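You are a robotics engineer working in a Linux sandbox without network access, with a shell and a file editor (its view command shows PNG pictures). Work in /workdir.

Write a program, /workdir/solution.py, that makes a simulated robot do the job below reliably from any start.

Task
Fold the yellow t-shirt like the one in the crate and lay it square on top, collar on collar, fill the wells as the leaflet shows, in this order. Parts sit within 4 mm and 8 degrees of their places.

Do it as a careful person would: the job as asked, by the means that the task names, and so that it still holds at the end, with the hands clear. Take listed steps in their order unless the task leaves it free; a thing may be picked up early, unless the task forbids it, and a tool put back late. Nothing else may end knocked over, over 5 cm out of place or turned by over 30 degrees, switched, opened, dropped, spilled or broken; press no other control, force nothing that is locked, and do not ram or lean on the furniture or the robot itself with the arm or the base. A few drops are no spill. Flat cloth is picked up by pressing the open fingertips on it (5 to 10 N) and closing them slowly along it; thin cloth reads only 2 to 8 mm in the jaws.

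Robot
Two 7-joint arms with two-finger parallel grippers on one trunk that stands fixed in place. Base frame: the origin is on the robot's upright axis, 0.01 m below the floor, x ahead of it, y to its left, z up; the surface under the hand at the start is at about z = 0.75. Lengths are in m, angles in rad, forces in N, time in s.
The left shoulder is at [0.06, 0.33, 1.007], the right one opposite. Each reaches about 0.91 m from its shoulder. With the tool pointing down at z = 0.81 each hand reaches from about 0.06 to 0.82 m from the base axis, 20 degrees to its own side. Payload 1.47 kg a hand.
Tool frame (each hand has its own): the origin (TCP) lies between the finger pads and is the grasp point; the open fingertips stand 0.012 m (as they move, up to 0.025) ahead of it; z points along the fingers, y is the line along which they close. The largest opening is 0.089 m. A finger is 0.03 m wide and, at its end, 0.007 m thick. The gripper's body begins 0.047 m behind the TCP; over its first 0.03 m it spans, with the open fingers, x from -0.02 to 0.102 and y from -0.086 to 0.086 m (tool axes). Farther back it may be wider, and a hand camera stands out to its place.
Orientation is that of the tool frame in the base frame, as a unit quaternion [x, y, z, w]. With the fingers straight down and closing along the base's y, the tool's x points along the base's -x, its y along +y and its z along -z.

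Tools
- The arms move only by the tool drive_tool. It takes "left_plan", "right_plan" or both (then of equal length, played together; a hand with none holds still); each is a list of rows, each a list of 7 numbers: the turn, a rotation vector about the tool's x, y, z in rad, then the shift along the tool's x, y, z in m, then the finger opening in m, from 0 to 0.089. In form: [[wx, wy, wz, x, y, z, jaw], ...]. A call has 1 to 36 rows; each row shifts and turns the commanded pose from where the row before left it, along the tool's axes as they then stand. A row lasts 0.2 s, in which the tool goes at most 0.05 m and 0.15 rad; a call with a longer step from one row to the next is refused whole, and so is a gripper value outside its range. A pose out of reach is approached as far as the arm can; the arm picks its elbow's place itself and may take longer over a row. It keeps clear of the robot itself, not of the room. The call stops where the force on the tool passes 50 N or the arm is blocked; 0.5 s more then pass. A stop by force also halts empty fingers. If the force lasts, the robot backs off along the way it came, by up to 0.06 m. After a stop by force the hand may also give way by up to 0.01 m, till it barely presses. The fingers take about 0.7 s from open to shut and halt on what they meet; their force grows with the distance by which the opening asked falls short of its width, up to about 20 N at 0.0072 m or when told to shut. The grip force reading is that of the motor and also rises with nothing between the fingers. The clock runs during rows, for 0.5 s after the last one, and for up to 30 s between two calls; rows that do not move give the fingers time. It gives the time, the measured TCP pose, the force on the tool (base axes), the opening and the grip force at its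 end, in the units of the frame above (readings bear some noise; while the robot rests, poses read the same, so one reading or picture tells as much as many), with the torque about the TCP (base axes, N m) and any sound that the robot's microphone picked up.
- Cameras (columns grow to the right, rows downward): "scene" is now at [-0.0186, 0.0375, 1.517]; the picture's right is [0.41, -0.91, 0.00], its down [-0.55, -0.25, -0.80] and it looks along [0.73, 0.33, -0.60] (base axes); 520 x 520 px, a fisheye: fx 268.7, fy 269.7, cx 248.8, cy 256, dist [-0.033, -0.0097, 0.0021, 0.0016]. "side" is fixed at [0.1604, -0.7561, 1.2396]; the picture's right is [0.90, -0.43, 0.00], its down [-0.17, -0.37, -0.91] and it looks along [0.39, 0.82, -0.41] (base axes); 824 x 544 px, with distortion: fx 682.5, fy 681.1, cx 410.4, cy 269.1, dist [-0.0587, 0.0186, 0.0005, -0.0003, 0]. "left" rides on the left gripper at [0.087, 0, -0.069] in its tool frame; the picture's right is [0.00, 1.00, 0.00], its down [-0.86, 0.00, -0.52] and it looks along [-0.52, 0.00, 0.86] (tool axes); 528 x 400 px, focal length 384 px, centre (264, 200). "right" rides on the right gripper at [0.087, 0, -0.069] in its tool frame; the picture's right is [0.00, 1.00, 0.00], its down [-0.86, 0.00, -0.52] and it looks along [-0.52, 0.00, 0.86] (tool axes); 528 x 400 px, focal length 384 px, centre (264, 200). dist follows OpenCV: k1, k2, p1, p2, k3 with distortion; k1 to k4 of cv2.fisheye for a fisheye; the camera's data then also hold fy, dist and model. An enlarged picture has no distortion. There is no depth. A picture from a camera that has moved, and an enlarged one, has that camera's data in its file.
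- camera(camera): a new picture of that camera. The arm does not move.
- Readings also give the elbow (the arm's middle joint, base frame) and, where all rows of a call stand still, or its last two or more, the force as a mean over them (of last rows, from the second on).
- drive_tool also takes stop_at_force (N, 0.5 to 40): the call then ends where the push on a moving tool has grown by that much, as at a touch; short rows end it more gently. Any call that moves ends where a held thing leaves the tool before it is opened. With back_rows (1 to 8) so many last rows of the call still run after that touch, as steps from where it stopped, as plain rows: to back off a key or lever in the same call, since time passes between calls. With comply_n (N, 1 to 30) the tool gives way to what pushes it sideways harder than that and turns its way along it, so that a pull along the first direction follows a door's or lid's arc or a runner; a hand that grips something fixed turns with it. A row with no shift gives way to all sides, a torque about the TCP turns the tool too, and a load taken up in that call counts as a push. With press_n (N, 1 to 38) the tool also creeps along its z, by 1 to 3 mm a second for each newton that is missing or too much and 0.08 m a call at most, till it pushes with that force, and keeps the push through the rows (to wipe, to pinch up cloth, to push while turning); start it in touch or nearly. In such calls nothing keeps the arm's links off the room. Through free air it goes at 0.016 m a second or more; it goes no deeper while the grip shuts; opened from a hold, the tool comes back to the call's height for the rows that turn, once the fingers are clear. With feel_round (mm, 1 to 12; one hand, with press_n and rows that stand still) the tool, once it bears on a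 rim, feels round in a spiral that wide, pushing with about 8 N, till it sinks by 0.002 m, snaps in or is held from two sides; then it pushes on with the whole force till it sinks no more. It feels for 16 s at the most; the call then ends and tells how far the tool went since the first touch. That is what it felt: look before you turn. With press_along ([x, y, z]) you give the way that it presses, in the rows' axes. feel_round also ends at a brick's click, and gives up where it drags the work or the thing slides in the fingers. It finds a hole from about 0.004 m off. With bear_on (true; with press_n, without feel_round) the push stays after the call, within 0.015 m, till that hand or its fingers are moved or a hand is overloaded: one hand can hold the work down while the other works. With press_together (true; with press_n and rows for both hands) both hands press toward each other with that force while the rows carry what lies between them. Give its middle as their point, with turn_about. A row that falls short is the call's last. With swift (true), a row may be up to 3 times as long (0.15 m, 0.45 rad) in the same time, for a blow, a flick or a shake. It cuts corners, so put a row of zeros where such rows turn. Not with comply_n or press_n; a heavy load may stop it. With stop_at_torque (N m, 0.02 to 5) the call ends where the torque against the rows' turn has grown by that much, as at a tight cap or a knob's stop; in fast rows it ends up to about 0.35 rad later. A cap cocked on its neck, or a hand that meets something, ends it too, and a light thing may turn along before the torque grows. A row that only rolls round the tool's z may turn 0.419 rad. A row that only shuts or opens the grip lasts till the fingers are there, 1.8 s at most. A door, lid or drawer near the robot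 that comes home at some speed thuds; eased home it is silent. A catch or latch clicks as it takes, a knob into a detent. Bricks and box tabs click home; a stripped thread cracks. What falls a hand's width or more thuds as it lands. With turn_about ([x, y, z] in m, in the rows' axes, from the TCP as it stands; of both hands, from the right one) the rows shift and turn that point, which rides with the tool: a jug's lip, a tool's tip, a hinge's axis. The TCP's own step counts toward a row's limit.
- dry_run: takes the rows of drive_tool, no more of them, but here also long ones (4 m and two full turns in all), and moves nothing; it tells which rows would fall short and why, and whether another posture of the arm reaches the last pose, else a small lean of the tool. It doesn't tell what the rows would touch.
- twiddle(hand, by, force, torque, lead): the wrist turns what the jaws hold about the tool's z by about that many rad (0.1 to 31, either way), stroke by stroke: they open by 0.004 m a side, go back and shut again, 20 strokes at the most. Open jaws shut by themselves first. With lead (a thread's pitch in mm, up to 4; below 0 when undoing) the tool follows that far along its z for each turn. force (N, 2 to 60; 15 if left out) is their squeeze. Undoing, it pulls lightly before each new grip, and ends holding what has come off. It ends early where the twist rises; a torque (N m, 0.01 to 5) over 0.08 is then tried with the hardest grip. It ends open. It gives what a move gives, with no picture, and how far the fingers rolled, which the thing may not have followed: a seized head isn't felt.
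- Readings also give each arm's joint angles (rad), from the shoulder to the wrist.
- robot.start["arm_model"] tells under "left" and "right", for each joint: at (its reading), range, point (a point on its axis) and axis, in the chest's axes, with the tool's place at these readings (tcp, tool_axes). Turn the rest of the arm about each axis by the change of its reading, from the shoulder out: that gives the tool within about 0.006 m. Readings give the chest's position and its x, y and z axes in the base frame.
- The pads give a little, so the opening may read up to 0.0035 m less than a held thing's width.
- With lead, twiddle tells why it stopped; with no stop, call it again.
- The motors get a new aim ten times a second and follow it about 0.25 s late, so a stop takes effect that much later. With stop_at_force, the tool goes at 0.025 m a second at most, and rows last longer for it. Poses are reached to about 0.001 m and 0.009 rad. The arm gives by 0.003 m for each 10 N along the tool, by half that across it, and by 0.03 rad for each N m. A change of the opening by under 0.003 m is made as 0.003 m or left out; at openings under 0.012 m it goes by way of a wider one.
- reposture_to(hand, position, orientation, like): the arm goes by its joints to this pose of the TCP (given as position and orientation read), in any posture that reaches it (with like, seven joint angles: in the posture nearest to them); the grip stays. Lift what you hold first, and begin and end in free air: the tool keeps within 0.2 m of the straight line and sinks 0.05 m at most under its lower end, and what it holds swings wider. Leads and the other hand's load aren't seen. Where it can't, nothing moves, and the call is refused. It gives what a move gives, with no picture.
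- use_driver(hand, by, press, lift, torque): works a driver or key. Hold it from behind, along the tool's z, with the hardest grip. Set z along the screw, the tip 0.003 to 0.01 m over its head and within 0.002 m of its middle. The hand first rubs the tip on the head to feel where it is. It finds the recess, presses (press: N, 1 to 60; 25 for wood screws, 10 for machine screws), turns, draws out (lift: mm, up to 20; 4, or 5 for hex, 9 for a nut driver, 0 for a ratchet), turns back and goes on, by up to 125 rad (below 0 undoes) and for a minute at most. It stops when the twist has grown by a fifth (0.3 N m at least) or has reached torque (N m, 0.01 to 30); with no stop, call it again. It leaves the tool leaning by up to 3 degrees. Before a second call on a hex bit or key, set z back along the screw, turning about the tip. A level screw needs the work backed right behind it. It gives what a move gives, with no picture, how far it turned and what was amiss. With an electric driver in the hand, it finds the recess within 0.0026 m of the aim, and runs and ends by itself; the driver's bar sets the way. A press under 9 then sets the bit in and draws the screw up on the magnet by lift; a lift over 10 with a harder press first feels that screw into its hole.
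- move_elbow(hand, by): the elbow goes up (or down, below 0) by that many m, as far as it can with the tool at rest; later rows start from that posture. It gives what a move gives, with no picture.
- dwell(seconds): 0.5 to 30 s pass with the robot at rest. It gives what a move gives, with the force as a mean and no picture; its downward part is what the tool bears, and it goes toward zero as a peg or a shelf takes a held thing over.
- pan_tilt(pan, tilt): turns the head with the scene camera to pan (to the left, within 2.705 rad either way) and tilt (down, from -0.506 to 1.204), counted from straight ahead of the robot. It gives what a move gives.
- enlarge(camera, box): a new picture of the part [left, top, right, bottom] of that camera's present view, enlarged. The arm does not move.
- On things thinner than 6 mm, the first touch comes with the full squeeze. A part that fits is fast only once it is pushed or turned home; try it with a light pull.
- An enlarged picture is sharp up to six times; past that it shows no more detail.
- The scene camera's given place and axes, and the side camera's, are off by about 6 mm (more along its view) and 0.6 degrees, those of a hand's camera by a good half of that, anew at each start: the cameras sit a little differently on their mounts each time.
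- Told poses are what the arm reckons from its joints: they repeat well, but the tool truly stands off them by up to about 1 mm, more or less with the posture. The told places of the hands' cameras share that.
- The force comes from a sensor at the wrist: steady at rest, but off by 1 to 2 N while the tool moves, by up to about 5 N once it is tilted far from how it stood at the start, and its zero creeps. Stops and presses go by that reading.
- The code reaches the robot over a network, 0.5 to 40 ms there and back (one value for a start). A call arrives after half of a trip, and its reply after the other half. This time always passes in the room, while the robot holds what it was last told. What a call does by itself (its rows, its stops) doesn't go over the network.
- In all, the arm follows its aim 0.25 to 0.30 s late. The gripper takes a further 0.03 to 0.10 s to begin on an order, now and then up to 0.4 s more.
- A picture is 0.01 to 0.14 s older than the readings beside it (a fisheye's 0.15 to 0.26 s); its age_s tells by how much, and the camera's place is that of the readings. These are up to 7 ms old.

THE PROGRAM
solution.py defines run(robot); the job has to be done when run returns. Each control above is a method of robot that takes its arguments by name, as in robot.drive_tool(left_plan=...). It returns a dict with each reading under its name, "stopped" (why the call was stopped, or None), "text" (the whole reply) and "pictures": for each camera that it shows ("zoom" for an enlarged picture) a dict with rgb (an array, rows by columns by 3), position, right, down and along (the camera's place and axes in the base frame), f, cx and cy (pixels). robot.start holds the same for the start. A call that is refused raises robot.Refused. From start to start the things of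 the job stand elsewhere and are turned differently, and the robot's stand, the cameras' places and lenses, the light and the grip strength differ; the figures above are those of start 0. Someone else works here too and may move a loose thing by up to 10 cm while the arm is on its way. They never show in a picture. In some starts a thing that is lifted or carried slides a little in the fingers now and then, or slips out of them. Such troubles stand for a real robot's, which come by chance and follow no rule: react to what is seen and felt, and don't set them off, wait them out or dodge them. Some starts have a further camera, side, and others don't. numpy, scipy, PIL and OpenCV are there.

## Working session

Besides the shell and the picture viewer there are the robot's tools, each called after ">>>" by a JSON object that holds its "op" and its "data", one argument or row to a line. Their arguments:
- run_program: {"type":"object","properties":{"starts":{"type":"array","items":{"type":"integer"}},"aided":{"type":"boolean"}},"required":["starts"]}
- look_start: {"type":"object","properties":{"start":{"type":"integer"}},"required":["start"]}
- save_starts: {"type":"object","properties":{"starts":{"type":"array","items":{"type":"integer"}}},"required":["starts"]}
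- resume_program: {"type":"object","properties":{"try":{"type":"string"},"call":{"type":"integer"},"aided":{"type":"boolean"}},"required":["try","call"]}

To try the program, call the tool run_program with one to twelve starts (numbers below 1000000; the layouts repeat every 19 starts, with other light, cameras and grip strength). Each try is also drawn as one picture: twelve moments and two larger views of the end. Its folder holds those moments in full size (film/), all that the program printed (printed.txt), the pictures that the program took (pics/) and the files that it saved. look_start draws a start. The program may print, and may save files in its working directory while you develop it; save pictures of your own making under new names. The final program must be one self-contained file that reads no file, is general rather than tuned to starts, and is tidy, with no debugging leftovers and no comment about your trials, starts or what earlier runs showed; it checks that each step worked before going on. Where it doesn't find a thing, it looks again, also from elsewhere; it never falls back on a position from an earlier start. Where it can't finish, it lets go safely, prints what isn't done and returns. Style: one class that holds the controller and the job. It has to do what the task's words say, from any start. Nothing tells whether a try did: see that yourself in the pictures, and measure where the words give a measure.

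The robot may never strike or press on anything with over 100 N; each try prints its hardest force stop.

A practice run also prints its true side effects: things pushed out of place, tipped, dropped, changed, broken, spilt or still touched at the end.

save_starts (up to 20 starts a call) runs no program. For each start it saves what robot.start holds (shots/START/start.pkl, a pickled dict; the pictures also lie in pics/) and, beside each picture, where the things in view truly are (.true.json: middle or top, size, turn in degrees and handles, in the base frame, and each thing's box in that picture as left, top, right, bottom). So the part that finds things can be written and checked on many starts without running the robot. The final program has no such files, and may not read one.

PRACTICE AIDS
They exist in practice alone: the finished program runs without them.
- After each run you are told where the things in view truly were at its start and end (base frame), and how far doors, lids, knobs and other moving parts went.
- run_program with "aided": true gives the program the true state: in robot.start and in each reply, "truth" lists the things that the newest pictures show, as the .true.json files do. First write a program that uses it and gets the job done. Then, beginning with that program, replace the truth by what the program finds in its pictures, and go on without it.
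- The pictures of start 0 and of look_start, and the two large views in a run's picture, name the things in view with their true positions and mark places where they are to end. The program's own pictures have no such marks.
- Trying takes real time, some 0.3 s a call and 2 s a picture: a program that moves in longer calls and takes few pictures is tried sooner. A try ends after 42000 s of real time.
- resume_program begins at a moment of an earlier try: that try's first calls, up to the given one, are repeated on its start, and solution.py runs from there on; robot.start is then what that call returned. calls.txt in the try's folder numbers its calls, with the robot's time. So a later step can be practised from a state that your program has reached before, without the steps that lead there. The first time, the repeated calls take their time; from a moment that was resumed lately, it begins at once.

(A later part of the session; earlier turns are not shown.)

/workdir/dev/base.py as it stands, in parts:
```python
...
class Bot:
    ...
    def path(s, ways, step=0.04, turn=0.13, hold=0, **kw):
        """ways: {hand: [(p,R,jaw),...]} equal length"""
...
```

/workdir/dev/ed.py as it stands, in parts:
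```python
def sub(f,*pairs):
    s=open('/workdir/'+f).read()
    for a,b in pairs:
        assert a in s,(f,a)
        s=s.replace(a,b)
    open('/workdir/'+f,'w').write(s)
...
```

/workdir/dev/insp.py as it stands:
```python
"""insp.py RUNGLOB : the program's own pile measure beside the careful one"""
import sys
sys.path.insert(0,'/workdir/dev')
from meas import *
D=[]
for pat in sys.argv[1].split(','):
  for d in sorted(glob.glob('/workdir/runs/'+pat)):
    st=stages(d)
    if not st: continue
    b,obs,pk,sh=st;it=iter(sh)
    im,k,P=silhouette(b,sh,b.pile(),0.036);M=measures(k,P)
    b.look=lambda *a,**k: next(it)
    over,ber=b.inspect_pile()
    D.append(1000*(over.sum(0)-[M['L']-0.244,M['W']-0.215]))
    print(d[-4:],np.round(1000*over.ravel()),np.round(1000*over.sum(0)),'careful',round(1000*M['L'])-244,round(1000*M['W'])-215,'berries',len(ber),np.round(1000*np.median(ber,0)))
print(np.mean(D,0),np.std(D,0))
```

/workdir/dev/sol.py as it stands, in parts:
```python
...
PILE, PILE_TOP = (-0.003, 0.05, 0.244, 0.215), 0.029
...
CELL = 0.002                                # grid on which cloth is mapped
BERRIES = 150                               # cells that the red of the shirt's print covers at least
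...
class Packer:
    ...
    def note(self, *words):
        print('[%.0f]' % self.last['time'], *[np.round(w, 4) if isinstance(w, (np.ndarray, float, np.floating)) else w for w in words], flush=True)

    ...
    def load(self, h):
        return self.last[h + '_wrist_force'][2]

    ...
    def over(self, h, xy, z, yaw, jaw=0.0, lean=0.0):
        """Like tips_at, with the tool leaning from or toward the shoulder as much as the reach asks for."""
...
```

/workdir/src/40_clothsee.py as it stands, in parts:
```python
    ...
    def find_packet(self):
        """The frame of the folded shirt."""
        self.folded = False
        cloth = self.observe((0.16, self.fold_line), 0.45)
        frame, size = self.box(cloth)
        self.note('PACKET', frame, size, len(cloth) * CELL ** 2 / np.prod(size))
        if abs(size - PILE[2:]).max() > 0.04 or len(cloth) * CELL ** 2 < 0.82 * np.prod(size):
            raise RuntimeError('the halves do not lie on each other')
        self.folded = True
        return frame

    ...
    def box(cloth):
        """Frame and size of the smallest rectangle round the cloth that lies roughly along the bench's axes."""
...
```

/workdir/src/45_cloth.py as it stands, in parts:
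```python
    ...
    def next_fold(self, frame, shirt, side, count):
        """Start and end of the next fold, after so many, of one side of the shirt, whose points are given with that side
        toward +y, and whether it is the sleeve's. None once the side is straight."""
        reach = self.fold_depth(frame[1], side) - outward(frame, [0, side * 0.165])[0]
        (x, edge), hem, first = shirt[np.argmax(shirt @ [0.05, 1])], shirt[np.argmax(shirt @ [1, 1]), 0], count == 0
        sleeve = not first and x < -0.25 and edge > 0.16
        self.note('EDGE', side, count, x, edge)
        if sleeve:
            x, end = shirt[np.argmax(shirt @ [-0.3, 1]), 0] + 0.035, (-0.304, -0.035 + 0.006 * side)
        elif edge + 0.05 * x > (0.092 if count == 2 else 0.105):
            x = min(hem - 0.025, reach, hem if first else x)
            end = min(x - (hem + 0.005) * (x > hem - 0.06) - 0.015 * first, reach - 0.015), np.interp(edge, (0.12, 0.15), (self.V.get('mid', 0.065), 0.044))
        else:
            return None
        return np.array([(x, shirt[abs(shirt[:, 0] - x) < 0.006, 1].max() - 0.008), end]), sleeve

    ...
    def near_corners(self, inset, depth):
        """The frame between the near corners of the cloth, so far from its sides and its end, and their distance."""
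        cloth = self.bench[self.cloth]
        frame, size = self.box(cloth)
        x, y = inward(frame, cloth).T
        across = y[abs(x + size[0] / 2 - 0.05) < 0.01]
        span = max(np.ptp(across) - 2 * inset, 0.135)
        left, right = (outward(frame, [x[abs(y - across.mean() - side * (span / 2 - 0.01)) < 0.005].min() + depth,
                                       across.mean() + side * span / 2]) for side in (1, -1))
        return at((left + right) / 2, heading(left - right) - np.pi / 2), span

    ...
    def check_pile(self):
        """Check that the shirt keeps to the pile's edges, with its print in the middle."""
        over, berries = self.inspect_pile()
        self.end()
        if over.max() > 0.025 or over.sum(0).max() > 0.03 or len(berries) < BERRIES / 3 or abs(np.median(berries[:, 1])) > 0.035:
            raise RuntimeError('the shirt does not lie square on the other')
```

```bash
cd /workdir && sed -i 's/    b.look=lambda/    b.note=lambda *a:0;b.look=lambda/' dev/insp.py && python dev/insp.py '060_*,061_*,052_*'; grep -A8 EDGE runs/05[3-9]*/log.txt | grep EDGE | cut -c1-100 | head -30
```

```text
3012 [-3.  6. -7. -1.] [-10.   5.] careful 1 16 berries 424 [-26.  10.]
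3013 [-9.  6. -3. 11.] [-12.  17.] careful 2 26 berries 410 [-32.   4.]
3014 [-5.  8. -5. -5.] [-10.   3.] careful 4 13 berries 452 [-20.   6.]
3015 [-9. -0.  1. -7.] [-8. -7.] careful -3 5 berries 453 [-36.   2.]
3016 [  1.  -2. -13.   3.] [-12.   1.] careful -5 11 berries 425 [-18.   2.]
3017 [-9. -4. -3.  9.] [-12.   5.] careful -3 15 berries 362 [-34.  -6.]
3018 [-15.   6.   1.   1.] [-14.   7.] careful -3 16 berries 383 [-32.  12.]
3019 [-3.  8. -5.  7.] [-8. 15.] careful 2 26 berries 417 [-22.   6.]
3020 [-3. 10. -5.  9.] [-8. 19.] careful 5 30 berries 425 [-26.  10.]
3021 [ 5. 12. -5.  1.] [ 0. 13.] careful 11 26 berries 438 [-20.  -4.]
3022 [-5.  4. -3.  3.] [-8.  7.] careful -1 15 berries 369 [-22.  -2.]
3023 [-3. -6. -7.  3.] [-10.  -3.] careful 1 4 berries 420 [-16. -20.]
3024 [-3.  4. -1. 11.] [-4. 15.] careful 8 25 berries 447 [-30.   2.]
3025 [-1. 12.  5.  5.] [ 4. 17.] careful 13 30 berries 410 [-48.  10.]
3026 [-3.  4. -3.  3.] [-6.  7.] careful 5 19 berries 396 [-22.  -4.]
3027 [-1.  6. -3. -1.] [-4.  5.] careful 8 17 berries 411 [-20.   8.]
3028 [-3. -0. -5. -3.] [-8. -3.] careful 4 10 berries 406 [-28.   8.]
3029 [-5. -0.  1.  3.] [-4.  3.] careful -5 13 berries 466 [-32.   4.]
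3030 [ 3. 12.  3.  7.] [ 6. 19.] careful 12 29 berries 409 [-20.  14.]
3031 [-1. -0. -7.  3.] [-8.  3.] careful 4 15 berries 378 [-18.  -2.]
3032 [-3.  2. -7.  5.] [-10.   7.] careful -2 12 berries 451 [-24.   0.]
3033 [-7.  6. -1.  7.] [-8. 13.] careful 5 25 berries 391 [-24.  10.]
3034 [-13.  -4.   3.  -9.] [-10. -13.] careful 1 -5 berries 417 [-36.   0.]
3035 [ -7.  -2. -13.   5.] [-20.   3.] careful -8 14 berries 399 [-24.  -8.]
3000 [ 1. 14. -3.  9.] [-2. 23.] careful 10 36 berries 416 [-20.   4.]
3001 [-5. 12. -5. -1.] [-10.  11.] careful 3 22 berries 428 [-24.  12.]
3002 [  5.   6. -11.  -1.] [-6.  5.] careful 6 15 berries 397 [-34. -10.]
3003 [-9. -8. -3.  7.] [-12.  -1.] careful -5 10 berries 412 [-33. -10.]
3004 [-5.  4. -9.  1.] [-14.   5.] careful -3 17 berries 414 [-26.   0.]
3005 [-9. -6. -7.  3.] [-16.  -3.] careful -6 11 berries 404 [-28.  -2.]
3006 [19.  4.  1. 11.] [20. 15.] careful 40 29 berries 130 [-24.   4.]
3007 [-3.  6. -9. 11.] [-12.  17.] careful 1 30 berries 413 [-36.  -2.]
3009 [ 3. 10. -3.  1.] [ 0. 11.] careful 7 23 berries 424 [-32.  10.]
3010 [-15.  -2.  -7.   7.] [-22.   5.] careful -10 17 berries 405 [-32.  -4.]
3011 [-1. 12. -5.  5.] [-6. 17.] careful 3 24 berries 446 [-24.   2.]
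[-10.45714286 -10.8       ] [3.40036012 2.03960781]
```

```bash
cd /workdir && grep -H -E "BOXTRUE|OVER" runs/051_*/log.txt runs/045_*/log.txt runs/044_*/log.txt | sed 's/runs\///;s/\/log.txt//' | cut -c1-150 | head -70; python - <<'E'
import glob,json
for f in glob.glob('/workdir/shots/3/pics/*.true.json'):
    j=json.load(open(f));L=j if isinstance(j,list) else j.get('things',j)
    t=[x for x in L if x['name']=='yellow t-shirt']
    if t: print(t);break
E
```

```text
051_start2000:[577] OVER [-0.001  -0.0025 -0.011   0.0015] 0.0015 [-0.02   0.006]
051_start2000:[577] BOXTRUE [[107, -109], [115, 83], [-107, 104], [-108, -88], [113, 5]]
051_start2000:[752] RECOVER 1.134 right [-0.2269 -0.0519 -0.9725] [ 0.9195 -0.1277 -0.3717] [ 0.1284 -0.0178  0.9916] [ 0.05 -0.4   0.  ]
051_start2006:[548] OVER [-0.003  -0.0045 -0.009   0.0075] 0.0015 [-0.024  0.   ]
051_start2006:[548] BOXTRUE [[95, -116], [111, 96], [-109, 101], [-109, -92], [106, 1]]
051_start2012:[618] OVER [-0.003  -0.0005 -0.005  -0.0005] 0.0016 [-0.024  0.002]
051_start2012:[618] BOXTRUE [[111, -88], [109, 90], [-109, 109], [-113, -99], [108, 12]]
051_start2013:[652] OVER [-0.005  -0.0005 -0.005   0.0075] 0.0015 [-0.026 -0.006]
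051_start2013:[652] BOXTRUE [[91, -119], [123, 84], [-106, 102], [-119, -90], [105, -14]]
051_start2015:[697] OVER [ 0.003   0.0055 -0.001  -0.0045] 0.0015 [-0.024 -0.004]
051_start2015:[697] BOXTRUE [[116, -81], [95, 96], [-112, 109], [-110, -92], [107, -5]]
051_start2017:[704] OVER [-0.007  -0.0005 -0.007   0.0075] 0.0016 [-0.028  0.004]
051_start2017:[704] BOXTRUE [[101, -97], [83, 106], [-111, 104], [-118, -97], [103, 14]]
051_start2033:[614] OVER [-0.001  -0.0045 -0.011   0.0135] 0.0016 [-0.028 -0.014]
051_start2033:[614] BOXTRUE [[118, 97], [-107, 92], [-111, -99], [95, -117], [100, -15]]
051_start2035:[601] OVER [-0.007   0.0095 -0.005   0.0015] 0.0016 [-0.028  0.002]
051_start2035:[601] BOXTRUE [[103, -99], [115, 105], [-104, 114], [-112, -96], [103, -7]]
051_start6074:[787] OVER [-0.001  -0.0085 -0.011   0.0135] 0.0016 [-0.032 -0.008]
051_start6074:[787] BOXTRUE [[121, 72], [-104, 101], [-110, -99], [106, -122], [99, -4]]
045_start1127:[580] OVER [-0.007   0.0115  0.005   0.0075] 0.0015 [-0.048  0.   ]
045_start1127:[580] BOXTRUE [[106, -83], [107, 93], [-121, 108], [-118, -91], [92, 5]]
045_start1200:[526] OVER [ 0.003  -0.0065  0.005   0.0155] 0.0015 [-0.03  -0.006]
045_start1200:[526] BOXTRUE [[127, 87], [-108, 96], [-132, -98], [81, -134], [100, -18]]
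045_start1251:[585] OVER [-0.005   0.0035  0.007   0.0135] 0.0016 [-0.024  0.006]
045_start1251:[585] BOXTRUE [[83, -110], [89, 116], [-114, 105], [-119, -107], [111, 9]]
045_start1253:[556] OVER [-0.007   0.0055  0.011   0.0075] 0.0015 [-0.026  0.016]
045_start1253:[556] BOXTRUE [[86, -106], [96, 110], [-106, 116], [-130, -96], [105, 12]]
045_start1343:[826] OVER [0.031  0.0055 0.023  0.0075] 0.0013 [-0.044  0.02 ]
045_start1343:[826] BOXTRUE [[78, -103], [92, 94], [-126, 107], [-132, -95], [90, 24]]
045_start42:[943] OVER [-0.001   0.0095  0.021   0.0015] 0.0013 [-0.032  0.002]
045_start42:[943] BOXTRUE [[83, -103], [103, 98], [-122, 109], [-135, -90], [96, -1]]
045_start5003:[712] OVER [ 0.001  -0.0005 -0.009   0.0015] 0.0016 [-0.026  0.004]
045_start5003:[712] BOXTRUE [[126, 96], [-98, 107], [-109, -84], [109, -94], [106, 6]]
045_start5061:[671] OVER [-0.015   0.0075  0.015   0.0035] 0.0014 [-0.05   0.002]
045_start5061:[671] BOXTRUE [[95, -101], [90, 110], [-138, 95], [-127, -93], [87, 2]]
045_start99:[874] OVER [-0.001   0.0055 -0.007   0.0135] 0.0014 [-0.016 -0.004]
045_start99:[874] BOXTRUE [[110, -121], [108, 118], [-111, 94], [-110, -93], [115, -15]]
044_start1342:[808] OVER [ 0.002   0.0085 -0.002   0.0105] 0.0015 [-0.026  0.006]
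044_start1342:[808] BOXTRUE [[97, -107], [127, 99], [-106, 111], [-111, -98], [102, -1]]
044_start1343:[856] OVER [0.092  0.1065 0.026  0.1085] 0.0008 [-0.05  -0.002]
044_start1343:[856] BOXTRUE [[70, -114], [100, 91], [-126, 99], [-134, -100], [81, -15]]
044_start1343:[875] OVER [0.064  0.0505 0.024  0.1085] 0.0009 [-0.066 -0.004]
044_start1343:[875] BOXTRUE [[57, -115], [96, 91], [-136, 99], [-139, -101], [65, -14]]
044_start1343:[893] OVER [0.038  0.0225 0.024  0.1085] 0.0003 [-0.074  0.01 ]
044_start1343:[893] BOXTRUE [[91, -66], [94, 92], [-136, 100], [-140, -100], [47, -1]]
044_start1345:[964] OVER [-0.014   0.0105  0.01    0.0025] 0.0016 [-0.032 -0.012]
044_start1345:[964] BOXTRUE [[97, -100], [88, 122], [-122, 99], [-123, -101], [95, -15]]
044_start1346:[1079] OVER [ 0.016   0.0025 -0.008   0.0145] 0.0016 [-0.036 -0.016]
044_start1346:[1079] BOXTRUE [[131, -107], [128, 106], [-109, 93], [-103, -106], [92, -30]]
044_start1346:[1090] OVER [ 0.014   0.0065 -0.002   0.0125] 0.0015 [-0.046 -0.012]
044_start1346:[1090] BOXTRUE [[128, -103], [123, 110], [-113, 95], [-106, -103], [85, -22]]
044_start1346:[1103] OVER [0.012  0.0065 0.004  0.0105] 0.0015 [-0.052 -0.012]
044_start1346:[1103] BOXTRUE [[126, -102], [120, 110], [-121, 92], [-108, -104], [81, -19]]
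044_start5003:[644] OVER [ 0.022   0.0025 -0.01   -0.0055] 0.0016 [-0.036  0.02 ]
044_start5003:[644] BOXTRUE [[138, -56], [143, 83], [-103, 93], [-101, -84], [96, 33]]
044_start5003:[662] OVER [ 0.014  -0.0015 -0.002  -0.0035] 0.0015 [-0.054  0.016]
044_start5003:[662] BOXTRUE [[131, -58], [135, 82], [-114, 92], [-110, -86], [80, 26]]
044_start5003:[679] OVER [ 0.014  -0.0015 -0.     -0.0015] 0.0014 [-0.058  0.016]
044_start5003:[679] BOXTRUE [[131, -58], [134, 83], [-116, 92], [-111, -86], [76, 25]]
044_start5061:[803] OVER [-0.01   -0.0075  0.016   0.0005] 0.0015 [-0.054 -0.006]
044_start5061:[803] BOXTRUE [[115, 81], [-120, 96], [-136, -105], [59, -114], [78, -13]]
044_start5061:[822] OVER [-0.008  -0.0075  0.016   0.0005] 0.0016 [-0.048 -0.004]
044_start5061:[822] BOXTRUE [[117, 83], [-114, 100], [-136, -103], [60, -114], [82, -14]]
044_start5061:[841] OVER [-0.006  -0.0055  0.016   0.0005] 0.0016 [-0.044 -0.002]
044_start5061:[841] BOXTRUE [[118, 84], [-109, 103], [-135, -99], [62, -114], [86, -14]]
044_start5074:[603] OVER [-0.002   0.0005  0.022   0.0125] 0.0012 [-0.034  0.006]
044_start5074:[603] BOXTRUE [[83, -108], [101, 96], [-115, 106], [-128, -96], [99, 1]]
044_start5074:[1376] OVER [-0.002  -0.0035  0.024   0.0145] 0.0012 [-0.04  -0.012]
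044_start5074:[1376] BOXTRUE [[76, -125], [96, 101], [-121, 91], [-127, -106], [94, -30]]
[{'name': 'yellow t-shirt', 'centre': [0.744, 0.413, 0.765], 'corners': [[0.862, 0.436, 0.742], [0.745, 0.562, 0.747], [0.617, 0.392, 0.744], [0.737, 0.279, 0.768]], 'top_z': 0.819, 'own_corners': [[0.687, 0.395, 0.744], [0.718, 0.439, 0.74], [0.75, 0.378, 0.74], [0.757, 0.558, 0.746]], 'lies_open': 0.2, 'neck': [0.787, 0.447, 0.74], 'box': [249, 230, 350, 283]}]
```

```bash
cd /workdir && cat dev/raw.py; for s in 3027 3030 3034 3026; do echo $s; ls runs/061_start$s/pics/*.png | sed 's/.*\///;s/.png//' | sort -n | tail -62 | tr '\n' ' '; echo; done; grep -h -B3 -A3 "not in the fingers" runs/04[3-9]*/log.txt runs/05*/log.txt | grep -E "MOVED|not in the" | cut -c1-140 | head -20
```

```text
"""raw.py RUN start first last cols [pattern] : montage of the program's own pictures"""
import sys,glob,cv2,numpy as np
run,s,a,b,cols=sys.argv[1],sys.argv[2],*map(int,sys.argv[3:6]);pat=sys.argv[6] if len(sys.argv)>6 else '*';step=int(sys.argv[7]) if len(sys.argv)>7 else 1
F=[f for f in sorted(glob.glob(f'/workdir/runs/{run}_start{s}/pics/*_{pat}.png'),key=lambda f:int(f.split('/')[-1].split('_')[0])) if a<=int(f.split('/')[-1].split('_')[0])<=b][::step]
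w=1900//cols;h=w*400//528;ims=[]
for f in F:
    im=cv2.resize(cv2.imread(f),(w,h),interpolation=cv2.INTER_AREA);cv2.putText(im,f.split('/')[-1][:-4],(3,14),0,0.5,(255,0,255),2);ims.append(im)
ims+=[0*ims[0]]*(-len(ims)%cols)
cv2.imwrite('/workdir/tmp/a.png',np.vstack([np.hstack(ims[i:i+cols]) for i in range(0,len(ims),cols)]))
3027
280_left 294_left 297_left 307_left 310_left 320_left 323_left 333_left 336_left 345_left 348_left 358_left 361_left 371_left 374_left 382_left 385_left 395_left 396_right 407_left 411_left 417_right 430_right 447_right 464_right 470_left 474_left 492_right 496_right 500_right 516_right 532_right 547_right 559_right 563_right 567_right 571_right 575_right 579_right 593_right 597_right 601_right 605_right 610_right 614_right 616_right 629_right 632_right 635_right 639_right 644_right 648_right 651_right 664_right 667_right 670_right 674_right 679_right 683_right 686_right 699_right 702_right 
3030
226_left 230_left 244_left 248_left 262_zoom 274_left 278_left 303_left 307_left 323_left 327_left 340_left 344_left 356_left 360_left 372_left 376_left 388_left 393_left 404_left 408_left 421_left 425_left 435_left 436_right 446_left 450_left 455_right 460_left 463_left 481_right 485_right 489_right 507_right 511_right 515_right 520_right 524_right 527_right 541_right 546_right 550_right 554_right 558_right 562_right 565_right 580_right 584_right 588_right 592_right 596_right 601_right 604_right 617_right 620_right 624_right 628_right 633_right 637_right 639_right 652_right 655_right 
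3034
270_left 275_left 287_left 291_left 303_left 307_left 320_left 324_left 336_left 340_left 351_left 356_left 364_left 365_right 376_left 379_left 384_right 390_left 393_left 411_right 415_right 419_right 423_right 428_right 432_right 436_right 439_right 454_right 457_right 461_right 465_right 470_right 474_right 477_right 489_right 493_right 497_right 501_right 504_right 507_right 511_left 516_right 520_right 525_right 529_right 532_right 546_right 551_right 555_right 559_right 563_right 567_right 569_right 584_right 588_right 592_right 596_right 600_right 605_right 608_right 621_right 624_right 
3026
283_left 287_left 300_left 304_left 316_left 320_left 332_left 336_left 345_left 346_right 356_left 360_left 365_right 383_right 388_left 391_left 408_right 413_right 417_right 435_right 439_right 443_right 447_right 451_right 455_right 469_right 473_right 477_right 482_right 486_right 490_right 493_right 508_right 512_right 516_right 520_right 524_right 529_right 532_right 544_right 548_right 552_right 556_right 561_right 565_right 568_right 571_right 575_left 580_right 584_right 588_right 593_right 596_right 610_right 613_right 617_right 622_right 626_right 630_right 633_right 646_right 650_right 
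Trying again: the honey jar is not in the fingers
[136] MOVED honey jar [ 0.0758 -0.0309  0.032 ] [0.0743 0.0423 0.    ] 0
Trying again: the honey jar is not in the fingers
[1033] MOVED honey jar [0.0697 0.7298 0.0313] [0.129  0.7306 0.    ] 0
Trying again: the honey jar is not in the fingers
[142] MOVED honey jar [0.0821 0.0629 0.0325] [ 0.0699 -0.0314  0.    ] 0
Trying again: the honey jar is not in the fingers
[174] MOVED honey jar [0.1528 0.0736 0.0327] [0.0755 0.0396 0.    ] 0
Trying again: the honey jar is not in the fingers
[259] MOVED honey jar [0.1644 0.1055 0.0338] [0.1433 0.04   0.    ] 0
Trying again: the coffee tin is not in the fingers
[660] MOVED coffee tin [ 0.0934 -0.1992  0.0478] [ 0.052  -0.2521  0.    ] 0
```

```bash
cd /workdir && python dev/raw.py 061 3034 497 532 4
```

```text
(no output)
```

View /workdir/tmp/a.png

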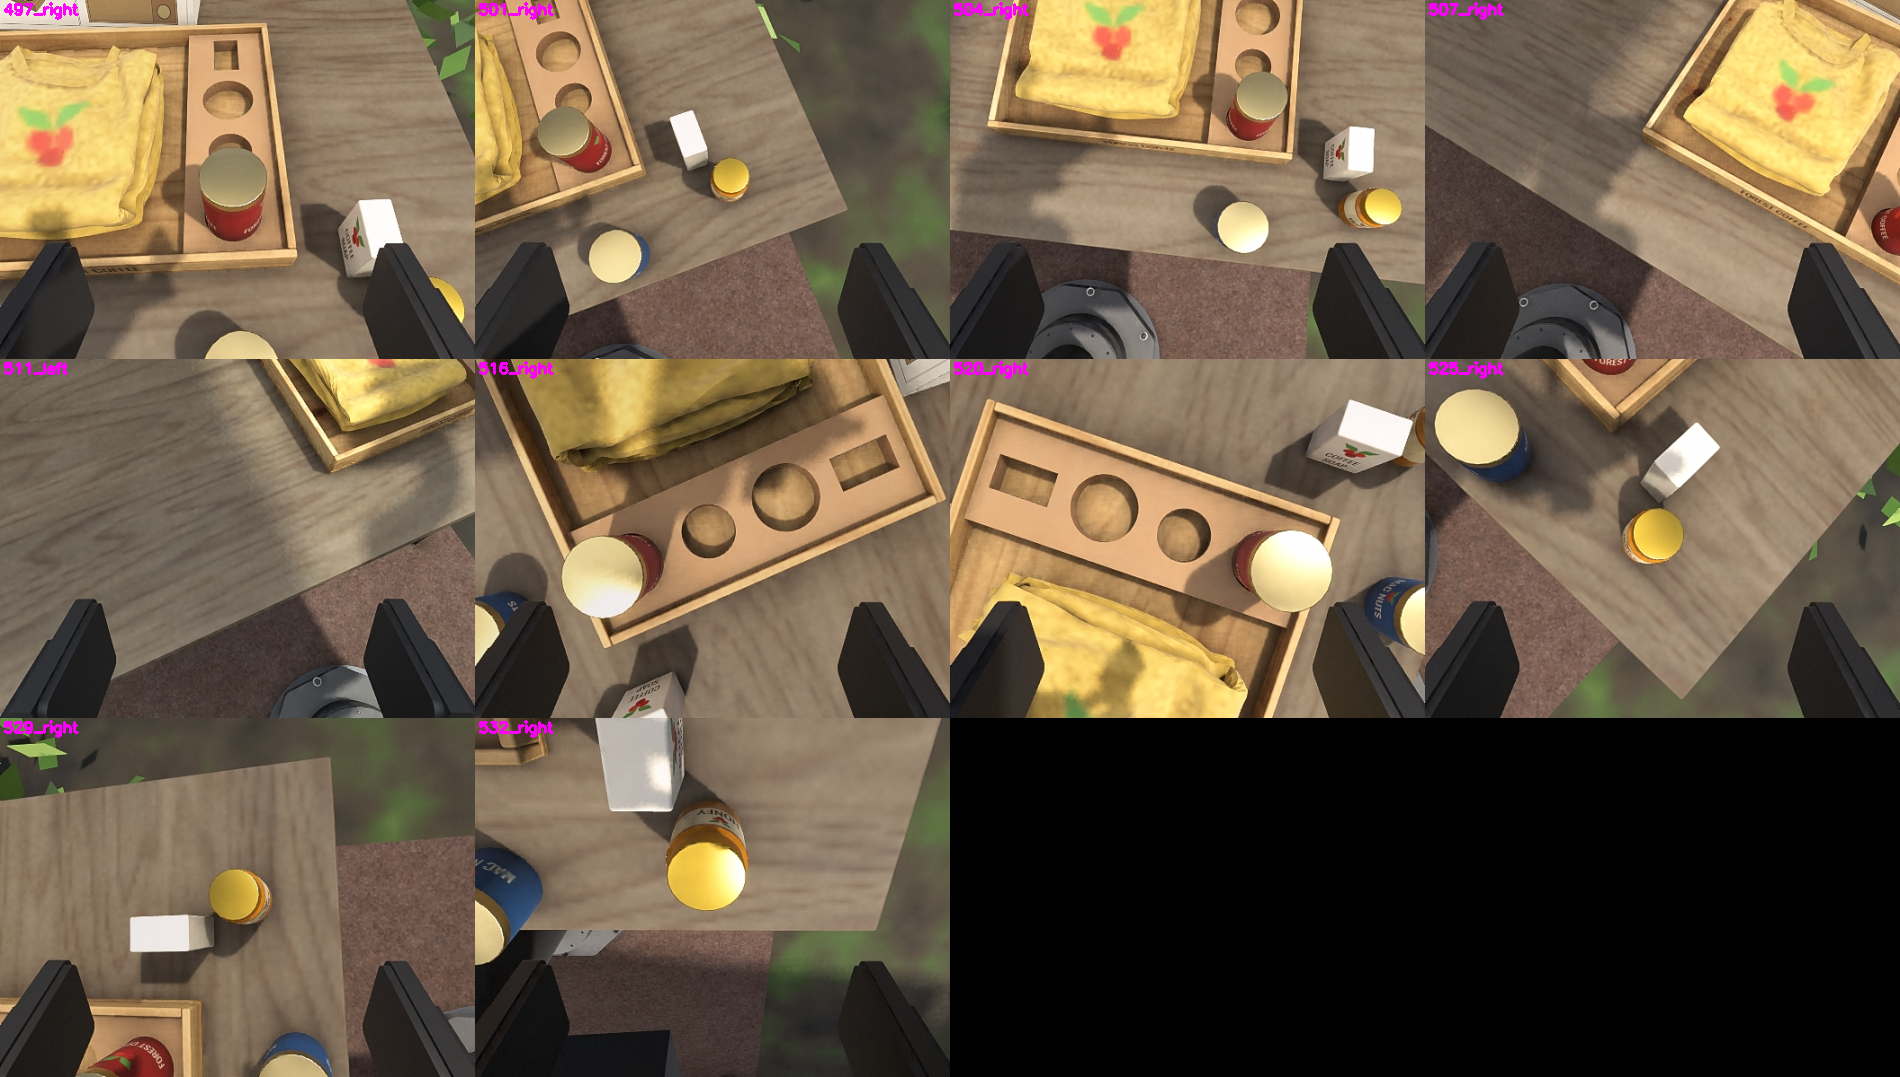

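```bash
cd /workdir && cat > tmp/e.py <<'E'
import sys;sys.path.insert(0,'/workdir/dev')
from ed import *
sub('src/45_cloth.py',
 ("(0.092 if count == 2 else 0.105)","(0.087 if count == 2 else 0.105)"),
 ("np.interp(edge, (0.12, 0.15), (self.V.get('mid', 0.065), 0.044))","0.044 if first else 0.05"),
 ('''"""Check that the shirt keeps to the pile's edges, with its print in the middle."""''','''"""Check that the shirt keeps to the pile's edges and size, with its print over that of the other."""'''),
 ("""        if over.max() > 0.025 or over.sum(0).max() > 0.03 or len(berries) < BERRIES / 3 or abs(np.median(berries[:, 1])) > 0.035:
""","""        centred = len(berries) > BERRIES / 3 and abs(np.median(berries, 0) - PRINT).max() < 0.023
        if over.max() > 0.02 or over.sum(0).max() > 0.018 or not centred:
"""))
sub('src/40_clothsee.py',
 ("""        frame, size = self.box(cloth)
""","""        frame, (length, width) = self.box(cloth)
"""),
 ("if abs(size - PILE[2:]).max() > 0.04 or len(cloth) * CELL ** 2 < 0.82 * np.prod(size):","if not (0.204 < length < 0.27 and 0.181 < width < 0.24) or len(cloth) * CELL ** 2 < 0.82 * length * width:"))
E
python tmp/e.py; grep -n "BERRIES =" src/*.py; sed -n '/def find_packet/,/return frame/p' src/40_clothsee.py
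```

```text
src/00_head.py:28:BERRIES = 150                               # cells that the red of the shirt's print covers at least
    def find_packet(self):
        """The frame of the folded shirt."""
        self.folded = False
        cloth = self.observe((0.16, self.fold_line), 0.45)
        frame, (length, width) = self.box(cloth)
        self.note('PACKET', frame, size, len(cloth) * CELL ** 2 / np.prod(size))
        if not (0.204 < length < 0.27 and 0.181 < width < 0.24) or len(cloth) * CELL ** 2 < 0.82 * length * width:
            raise RuntimeError('the halves do not lie on each other')
        self.folded = True
        return frame
```

```bash
cd /workdir && cat > tmp/e.py <<'E'
import sys;sys.path.insert(0,'/workdir/dev')
from ed import *
sub('src/00_head.py',("BERRIES = 150                               # cells that the red of the shirt's print covers at least\n",
"BERRIES = 150                               # cells that the red of the shirt's print covers at least\nPRINT = (-0.028, 0.0)                       # where that red lies on a folded shirt, from its middle\n"))
sub('src/40_clothsee.py',("self.note('PACKET', frame, size, len(cloth) * CELL ** 2 / np.prod(size))","self.note('PACKET', frame, length, width, len(cloth) * CELL ** 2 / length / width)"))
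E
python tmp/e.py && sh mk.sh && python dev/strip.py && diff solution.py tmp/clean060.py; cp solution.py tmp/clean062.py
```

```text
1691 lines, widest 149
29d28
< PRINT = (-0.028, 0.0)                       # where that red lies on a folded shirt, from its middle
1066,1067c1065,1066
<         frame, (length, width) = self.box(cloth)
<         if not (0.204 < length < 0.27 and 0.181 < width < 0.24) or len(cloth) * CELL ** 2 < 0.82 * length * width:
---
>         frame, size = self.box(cloth)
>         if abs(size - PILE[2:]).max() > 0.04 or len(cloth) * CELL ** 2 < 0.82 * np.prod(size):
1439c1438
<         elif edge + 0.05 * x > (0.087 if count == 2 else 0.105):
---
>         elif edge + 0.05 * x > (0.092 if count == 2 else 0.105):
1441c1440
<             end = min(x - (hem + 0.005) * (x > hem - 0.06) - 0.015 * first, reach - 0.015), 0.044 if first else 0.05
---
>             end = min(x - (hem + 0.005) * (x > hem - 0.06) - 0.015 * first, reach - 0.015), np.interp(edge, (0.12, 0.15), (0.065, 0.044))
1567c1566
<         """Check that the shirt keeps to the pile's edges and size, with its print over that of the other."""
---
>         """Check that the shirt keeps to the pile's edges, with its print in the middle."""
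1569,1570c1568
<         centred = len(berries) > BERRIES / 3 and abs(np.median(berries, 0) - PRINT).max() < 0.023
<         if over.max() > 0.02 or over.sum(0).max() > 0.018 or not centred:
---
>         if over.max() > 0.025 or over.sum(0).max() > 0.03 or len(berries) < BERRIES / 3 or abs(np.median(berries[:, 1])) > 0.035:
```

>>> {"op": "run_program", "data": {
  "starts": [3036,3037,3038,3039,3040,3041,3042,3043,3044,3045,3046,3047]
}}

```text
start 3036: the program ran to its end; ended at 851 s after 560 calls; force stops 0; side effects: none; picture: runs/062_start3036/film.png
truly, at the start (base frame, m): yellow t-shirt middle [0.639, 0.482, 0.773], its own corners (two of the hem, then the upper outer ends) [[0.589, 0.45, 0.752], [0.607, 0.501, 0.748], [0.655, 0.451, 0.747], [0.611, 0.626, 0.753]], the middle of its top edge [0.672, 0.527, 0.748], 20% lying open; coffee tin middle [0.524, -0.252, 0.794], turned -132.0 degrees; honey jar middle [0.527, -0.061, 0.779], turned 51.0 degrees; nut tin middle [0.542, -0.396, 0.774], turned 108.0 degrees; soap carton middle [0.551, -0.134, 0.781], turned -106.0 degrees
truly, at the end (base frame, m): yellow t-shirt middle [0.703, -0.119, 0.787], its own corners (two of the hem, then the upper outer ends) [[0.79, -0.099, 0.781], [0.784, -0.137, 0.784], [0.726, -0.088, 0.781], [0.741, -0.169, 0.789]], the middle of its top edge [0.82, -0.098, 0.783], 27% lying open; coffee tin middle [0.632, -0.309, 0.802], turned -134.0 degrees; honey jar middle [0.704, -0.301, 0.787], turned 18.0 degrees; nut tin middle [0.775, -0.293, 0.782], turned 127.0 degrees; soap carton middle [0.848, -0.285, 0.789], turned -173.0 degrees
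The crate is packed.

start 3037: the program ran to its end; ended at 853 s after 553 calls; force stops 0; side effects: none; picture: runs/062_start3037/film.png
truly, at the start (base frame, m): yellow t-shirt middle [0.749, 0.433, 0.774], its own corners (two of the hem, then the upper outer ends) [[0.69, 0.421, 0.754], [0.726, 0.462, 0.75], [0.752, 0.398, 0.749], [0.777, 0.576, 0.755]], the middle of its top edge [0.796, 0.462, 0.75], 20% lying open; coffee tin middle [0.473, -0.254, 0.796], turned 105.0 degrees; honey jar middle [0.522, -0.085, 0.781], turned -67.0 degrees; nut tin middle [0.495, -0.425, 0.776], turned 93.0 degrees; soap carton middle [0.525, -0.177, 0.783], turned -113.0 degrees; folded yellow t-shirt middle [0.721, -0.213, 0.766], turned -96.0 degrees; gift crate middle [0.718, -0.262, 0.766], turned -96.0 degrees
truly, at the end (base frame, m): yellow t-shirt middle [0.713, -0.199, 0.789], its own corners (two of the hem, then the upper outer ends) [[0.82, -0.181, 0.791], [0.77, -0.212, 0.785], [0.752, -0.151, 0.786], [0.737, -0.242, 0.797]], the middle of its top edge [0.832, -0.209, 0.783], 27% lying open; coffee tin middle [0.602, -0.378, 0.804], turned 91.0 degrees; honey jar middle [0.673, -0.385, 0.789], turned -156.0 degrees; nut tin middle [0.745, -0.39, 0.784], turned 109.0 degrees; soap carton middle [0.818, -0.397, 0.791], turned 175.0 degrees
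The crate is packed.

start 3038: the program ran to its end; ended at 4731 s after 3818 calls; force stops 0; side effects: none; picture: runs/062_start3038/film.png
truly, at the start (base frame, m): yellow t-shirt middle [0.63, 0.654, 0.77], its own corners (two of the hem, then the upper outer ends) [[0.571, 0.647, 0.749], [0.609, 0.685, 0.745], [0.63, 0.619, 0.744], [0.669, 0.795, 0.75]], the middle of its top edge [0.679, 0.68, 0.745], 20% lying open; coffee tin middle [0.498, -0.072, 0.791], turned 155.0 degrees; honey jar middle [0.585, 0.289, 0.776], turned 122.0 degrees; nut tin middle [0.47, 0.091, 0.771], turned 50.0 degrees; soap carton middle [0.568, -0.242, 0.778], turned 159.0 degrees; folded yellow t-shirt middle [0.698, 0.055, 0.762], turned -88.0 degrees; gift crate middle [0.703, 0.005, 0.761], turned -88.0 degrees
truly, at the end (base frame, m): yellow t-shirt middle [0.63, 0.654, 0.77], its own corners (two of the hem, then the upper outer ends) [[0.571, 0.647, 0.749], [0.609, 0.685, 0.745], [0.63, 0.619, 0.744], [0.669, 0.795, 0.75]], the middle of its top edge [0.679, 0.68, 0.745], 20% lying open; coffee tin middle [0.488, -0.087, 0.791], turned 141.0 degrees; honey jar middle [0.585, 0.289, 0.776], turned 122.0 degrees; nut tin middle [0.47, 0.091, 0.771], turned 50.0 degrees; soap carton middle [0.568, -0.242, 0.778], turned 159.0 degrees
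Trying again: the soap carton is nowhere in sight
Trying again: the soap carton is nowhere in sight
Trying again: the soap carton is nowhere in sight
Trying again: the soap carton is nowhere in sight
Trying again: the soap carton is nowhere in sight
Trying again: the soap carton is nowhere in sight
Trying again: the soap carton is nowhere in sight
Stopped: the soap carton is nowhere in sight
Not packed: shirt, coffee tin, honey jar, nut tin, soap carton

start 3039: the program ran to its end; ended at 899 s after 590 calls; force stops 0; side effects: none; picture: runs/062_start3039/film.png
truly, at the start (base frame, m): yellow t-shirt middle [0.765, 0.374, 0.774], its own corners (two of the hem, then the upper outer ends) [[0.713, 0.346, 0.753], [0.734, 0.395, 0.749], [0.778, 0.342, 0.748], [0.75, 0.519, 0.754]], the middle of its top edge [0.801, 0.416, 0.749], 20% lying open; coffee tin middle [0.542, -0.307, 0.795], turned -84.0 degrees; honey jar middle [0.545, -0.045, 0.78], turned -33.0 degrees; nut tin middle [0.521, -0.49, 0.775], turned -94.0 degrees; soap carton middle [0.53, -0.183, 0.782], turned 57.0 degrees
truly, at the end (base frame, m): yellow t-shirt middle [0.742, -0.219, 0.788], its own corners (two of the hem, then the upper outer ends) [[0.843, -0.206, 0.787], [0.808, -0.256, 0.79], [0.795, -0.192, 0.781], [0.771, -0.253, 0.79]], the middle of its top edge [0.855, -0.23, 0.782], 28% lying open; coffee tin middle [0.627, -0.385, 0.803], turned -98.0 degrees; honey jar middle [0.697, -0.393, 0.788], turned -50.0 degrees; nut tin middle [0.77, -0.4, 0.783], turned -80.0 degrees; soap carton middle [0.842, -0.407, 0.79], turned -6.0 degrees
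The crate is packed.

start 3040: the program ran to its end; ended at 1023 s after 693 calls; force stops 0; side effects: none; picture: runs/062_start3040/film.png
truly, at the start (base frame, m): yellow t-shirt middle [0.575, 0.616, 0.771], its own corners (two of the hem, then the upper outer ends) [[0.525, 0.583, 0.75], [0.542, 0.634, 0.746], [0.591, 0.585, 0.745], [0.545, 0.759, 0.751]], the middle of its top edge [0.606, 0.661, 0.746], 21% lying open; coffee tin middle [0.452, -0.128, 0.792], turned -78.0 degrees; honey jar middle [0.466, 0.191, 0.777], turned 127.0 degrees; nut tin middle [0.476, -0.235, 0.772], turned -69.0 degrees; soap carton middle [0.588, -0.36, 0.779], turned -87.0 degrees; gift crate middle [0.676, -0.042, 0.762], turned -85.0 degrees; folded yellow t-shirt middle [0.669, 0.007, 0.763], turned -85.0 degrees
truly, at the end (base frame, m): yellow t-shirt middle [0.653, 0.011, 0.787], its own corners (two of the hem, then the upper outer ends) [[0.765, 0.061, 0.788], [0.758, 0.017, 0.784], [0.64, 0.037, 0.778], [0.626, 0.008, 0.784]], the middle of its top edge [0.763, 0.011, 0.786], 26% lying open; coffee tin middle [0.58, -0.181, 0.8], turned -79.0 degrees; honey jar middle [0.652, -0.175, 0.785], turned 99.0 degrees; nut tin middle [0.725, -0.168, 0.78], turned -20.0 degrees; soap carton middle [0.798, -0.162, 0.787], turned 5.0 degrees
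Trying again: stopped in row 5 (right hand): the held thing left the tool; the commanded pose is now the measured one
The crate is packed.

start 3041: the program ran to its end; ended at 1151 s after 747 calls; force stops 0; side effects: none; picture: runs/062_start3041/film.png
truly, at the start (base frame, m): yellow t-shirt middle [0.558, 0.772, 0.758], its own corners (two of the hem, then the upper outer ends) [[0.511, 0.736, 0.737], [0.525, 0.788, 0.733], [0.576, 0.743, 0.732], [0.52, 0.913, 0.738]], the middle of its top edge [0.587, 0.82, 0.733], 20% lying open; coffee tin middle [0.46, 0.071, 0.779], turned -86.0 degrees; honey jar middle [0.518, 0.491, 0.764], turned -10.0 degrees; nut tin middle [0.436, -0.067, 0.759], turned 78.0 degrees; soap carton middle [0.466, 0.167, 0.766], turned -174.0 degrees; folded yellow t-shirt middle [0.653, 0.251, 0.75], turned -85.0 degrees
truly, at the end (base frame, m): yellow t-shirt middle [0.639, 0.244, 0.772], its own corners (two of the hem, then the upper outer ends) [[0.755, 0.303, 0.773], [0.736, 0.194, 0.769], [0.691, 0.277, 0.766], [0.697, 0.227, 0.771]], the middle of its top edge [0.751, 0.244, 0.767], 28% lying open; coffee tin middle [0.562, 0.063, 0.787], turned -73.0 degrees; honey jar middle [0.633, 0.07, 0.772], turned -74.0 degrees; nut tin middle [0.705, 0.075, 0.767], turned 92.0 degrees; soap carton middle [0.778, 0.081, 0.774], turned -176.0 degrees
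Trying again: the coffee tin is not in the fingers
Trying again: the soap carton does not go into its well
The crate is packed.

start 3042: the program ran to its end; ended at 981 s after 640 calls; force stops 0; side effects: none; picture: runs/062_start3042/film.png
truly, at the start (base frame, m): yellow t-shirt middle [0.602, 0.454, 0.766], its own corners (two of the hem, then the upper outer ends) [[0.548, 0.428, 0.745], [0.572, 0.476, 0.741], [0.614, 0.421, 0.74], [0.592, 0.599, 0.746]], the middle of its top edge [0.64, 0.494, 0.741], 20% lying open; coffee tin middle [0.542, -0.254, 0.787], turned 74.0 degrees; honey jar middle [0.542, 0.045, 0.772], turned -117.0 degrees; nut tin middle [0.546, -0.369, 0.767], turned -167.0 degrees; soap carton middle [0.532, -0.102, 0.774], turned -70.0 degrees; folded yellow t-shirt middle [0.753, -0.124, 0.758], turned -89.0 degrees; gift crate middle [0.757, -0.174, 0.757], turned -89.0 degrees
truly, at the end (base frame, m): yellow t-shirt middle [0.717, -0.121, 0.781], its own corners (two of the hem, then the upper outer ends) [[0.825, -0.098, 0.778], [0.828, -0.157, 0.779], [0.73, -0.092, 0.773], [0.729, -0.161, 0.787]], the middle of its top edge [0.82, -0.108, 0.789], 27% lying open; coffee tin middle [0.627, -0.304, 0.795], turned 59.0 degrees; honey jar middle [0.699, -0.3, 0.78], turned -146.0 degrees; nut tin middle [0.771, -0.298, 0.775], turned -151.0 degrees; soap carton middle [0.843, -0.296, 0.782], turned 2.0 degrees
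Trying again: stopped in row 6 (right hand): the held thing left the tool; the commanded pose is now the measured one
The crate is packed.

start 3043: the program ran to its end; ended at 3646 s after 3012 calls; force stops 0; side effects: gift coffee on the floor; picture: runs/062_start3043/film.png
truly, at the start (base frame, m): yellow t-shirt middle [0.744, 0.413, 0.774], its own corners (two of the hem, then the upper outer ends) [[0.687, 0.395, 0.753], [0.718, 0.439, 0.749], [0.75, 0.378, 0.749], [0.757, 0.558, 0.754]], the middle of its top edge [0.787, 0.447, 0.749], 20% lying open; coffee tin middle [0.545, -0.289, 0.795], turned 40.0 degrees; honey jar middle [0.542, 0.006, 0.78], turned -80.0 degrees; nut tin middle [0.617, -0.496, 0.775], turned 163.0 degrees; soap carton middle [0.553, -0.129, 0.782], turned -69.0 degrees
truly, at the end (base frame, m): yellow t-shirt middle [0.729, -0.185, 0.788], its own corners (two of the hem, then the upper outer ends) [[0.857, -0.107, 0.793], [0.818, -0.213, 0.785], [0.787, -0.157, 0.781], [0.763, -0.224, 0.792]], the middle of its top edge [0.839, -0.194, 0.784], 28% lying open; coffee tin middle [0.294, -0.369, 0.034], turned 106.0 degrees; honey jar middle [0.537, -0.379, 0.78], turned -80.0 degrees; nut tin middle [0.617, -0.496, 0.775], turned 163.0 degrees; soap carton middle [0.539, -0.159, 0.782], turned 180.0 degrees
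Trying again: stopped in row 6 (right hand): the held thing left the tool; the commanded pose is now the measured one
Trying again: the coffee tin is nowhere in sight
Trying again: the coffee tin is nowhere in sight
Trying again: the coffee tin is nowhere in sight
Trying again: the coffee tin is nowhere in sight
Trying again: the coffee tin is nowhere in sight
Trying again: the coffee tin is nowhere in sight
Trying again: the coffee tin is nowhere in sight
Trying again: the coffee tin is nowhere in sight
Trying again: the coffee tin is nowhere in sight
Trying again: the coffee tin is nowhere in sight
Trying again: the coffee tin is nowhere in sight
Trying again: the coffee tin is nowhere in sight
Stopped: the coffee tin is nowhere in sight
Not packed: coffee tin, honey jar, nut tin, soap carton

start 3044: the program ran to its end; ended at 1405 s after 910 calls; force stops 0; side effects: none; picture: runs/062_start3044/film.png
truly, at the start (base frame, m): yellow t-shirt middle [0.252, 0.736, 0.771], its own corners (two of the hem, then the upper outer ends) [[0.214, 0.69, 0.75], [0.215, 0.744, 0.746], [0.276, 0.712, 0.746], [0.181, 0.864, 0.752]], the middle of its top edge [0.269, 0.789, 0.746], 20% lying open; coffee tin middle [0.815, 0.014, 0.792], turned 116.0 degrees; honey jar middle [0.475, 0.403, 0.777], turned 33.0 degrees; nut tin middle [0.612, 0.112, 0.773], turned 122.0 degrees; soap carton middle [0.434, 0.317, 0.78], turned 46.0 degrees
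truly, at the end (base frame, m): yellow t-shirt middle [0.662, 0.334, 0.787], its own corners (two of the hem, then the upper outer ends) [[0.725, 0.454, 0.789], [0.745, 0.385, 0.79], [0.661, 0.365, 0.778], [0.663, 0.314, 0.782]], the middle of its top edge [0.749, 0.401, 0.784], 28% lying open; coffee tin middle [0.705, 0.132, 0.8], turned 104.0 degrees; honey jar middle [0.76, 0.179, 0.785], turned 51.0 degrees; nut tin middle [0.816, 0.225, 0.781], turned 140.0 degrees; soap carton middle [0.872, 0.271, 0.788], turned 40.0 degrees
Trying again: the coffee tin does not go into its well
The crate is packed.

start 3045: the program ran to its end; ended at 839 s after 544 calls; force stops 0; side effects: none; picture: runs/062_start3045/film.png
truly, at the start (base frame, m): yellow t-shirt middle [0.538, 0.395, 0.775], its own corners (two of the hem, then the upper outer ends) [[0.483, 0.374, 0.754], [0.511, 0.419, 0.75], [0.547, 0.361, 0.75], [0.542, 0.541, 0.756]], the middle of its top edge [0.58, 0.431, 0.75], 21% lying open; coffee tin middle [0.506, -0.328, 0.796], turned 65.0 degrees; honey jar middle [0.484, -0.128, 0.781], turned -164.0 degrees; nut tin middle [0.595, -0.529, 0.777], turned 84.0 degrees; soap carton middle [0.477, -0.244, 0.784], turned -68.0 degrees
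truly, at the end (base frame, m): yellow t-shirt middle [0.697, -0.226, 0.79], its own corners (two of the hem, then the upper outer ends) [[0.825, -0.128, 0.797], [0.762, -0.267, 0.785], [0.765, -0.191, 0.783], [0.727, -0.268, 0.79]], the middle of its top edge [0.816, -0.216, 0.784], 28% lying open; coffee tin middle [0.613, -0.414, 0.804], turned 50.0 degrees; honey jar middle [0.685, -0.411, 0.789], turned 151.0 degrees; nut tin middle [0.757, -0.406, 0.785], turned 85.0 degrees; soap carton middle [0.83, -0.403, 0.792], turned 3.0 degrees
The crate is packed.

start 3046: the program ran to its end; ended at 1348 s after 843 calls; force stops 0; side effects: none; picture: runs/062_start3046/film.png
truly, at the start (base frame, m): yellow t-shirt middle [0.707, 0.258, 0.758], its own corners (two of the hem, then the upper outer ends) [[0.65, 0.239, 0.737], [0.679, 0.284, 0.733], [0.714, 0.224, 0.733], [0.714, 0.404, 0.739]], the middle of its top edge [0.749, 0.294, 0.733], 20% lying open; coffee tin middle [0.548, -0.483, 0.779], turned -23.0 degrees; honey jar middle [0.667, -0.151, 0.764], turned -42.0 degrees; nut tin middle [0.555, -0.688, 0.76], turned 153.0 degrees; soap carton middle [0.566, -0.401, 0.767], turned -131.0 degrees
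truly, at the end (base frame, m): yellow t-shirt middle [0.731, -0.389, 0.773], its own corners (two of the hem, then the upper outer ends) [[0.841, -0.336, 0.774], [0.833, -0.405, 0.775], [0.765, -0.394, 0.765], [0.761, -0.413, 0.777]], the middle of its top edge [0.842, -0.4, 0.772], 27% lying open; coffee tin middle [0.632, -0.567, 0.787], turned -23.0 degrees; honey jar middle [0.703, -0.567, 0.772], turned -71.0 degrees; nut tin middle [0.776, -0.568, 0.768], turned 169.0 degrees; soap carton middle [0.847, -0.57, 0.775], turned 179.0 degrees
The crate is packed.

start 3047: the program ran to its end; ended at 897 s after 589 calls; force stops 0; side effects: none; picture: runs/062_start3047/film.png
truly, at the start (base frame, m): yellow t-shirt middle [0.672, 0.414, 0.771], its own corners (two of the hem, then the upper outer ends) [[0.614, 0.402, 0.75], [0.648, 0.443, 0.746], [0.676, 0.38, 0.745], [0.697, 0.558, 0.751]], the middle of its top edge [0.718, 0.445, 0.746], 20% lying open; coffee tin middle [0.489, -0.328, 0.792], turned -93.0 degrees; honey jar middle [0.54, 0.057, 0.777], turned 136.0 degrees; nut tin middle [0.514, -0.475, 0.772], turned -77.0 degrees; soap carton middle [0.506, -0.25, 0.779], turned 104.0 degrees; folded yellow t-shirt middle [0.714, -0.161, 0.763], turned -88.0 degrees; gift crate middle [0.719, -0.21, 0.762], turned -88.0 degrees
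truly, at the end (base frame, m): yellow t-shirt middle [0.711, -0.165, 0.787], its own corners (two of the hem, then the upper outer ends) [[0.828, -0.129, 0.788], [0.819, -0.176, 0.788], [0.768, -0.125, 0.786], [0.721, -0.208, 0.787]], the middle of its top edge [0.814, -0.164, 0.797], 25% lying open; coffee tin middle [0.615, -0.345, 0.8], turned -108.0 degrees; honey jar middle [0.688, -0.341, 0.785], turned 106.0 degrees; nut tin middle [0.76, -0.338, 0.78], turned -62.0 degrees; soap carton middle [0.834, -0.337, 0.787], turned -177.0 degrees
Trying again: the soap carton does not go into its well
The crate is packed.
```

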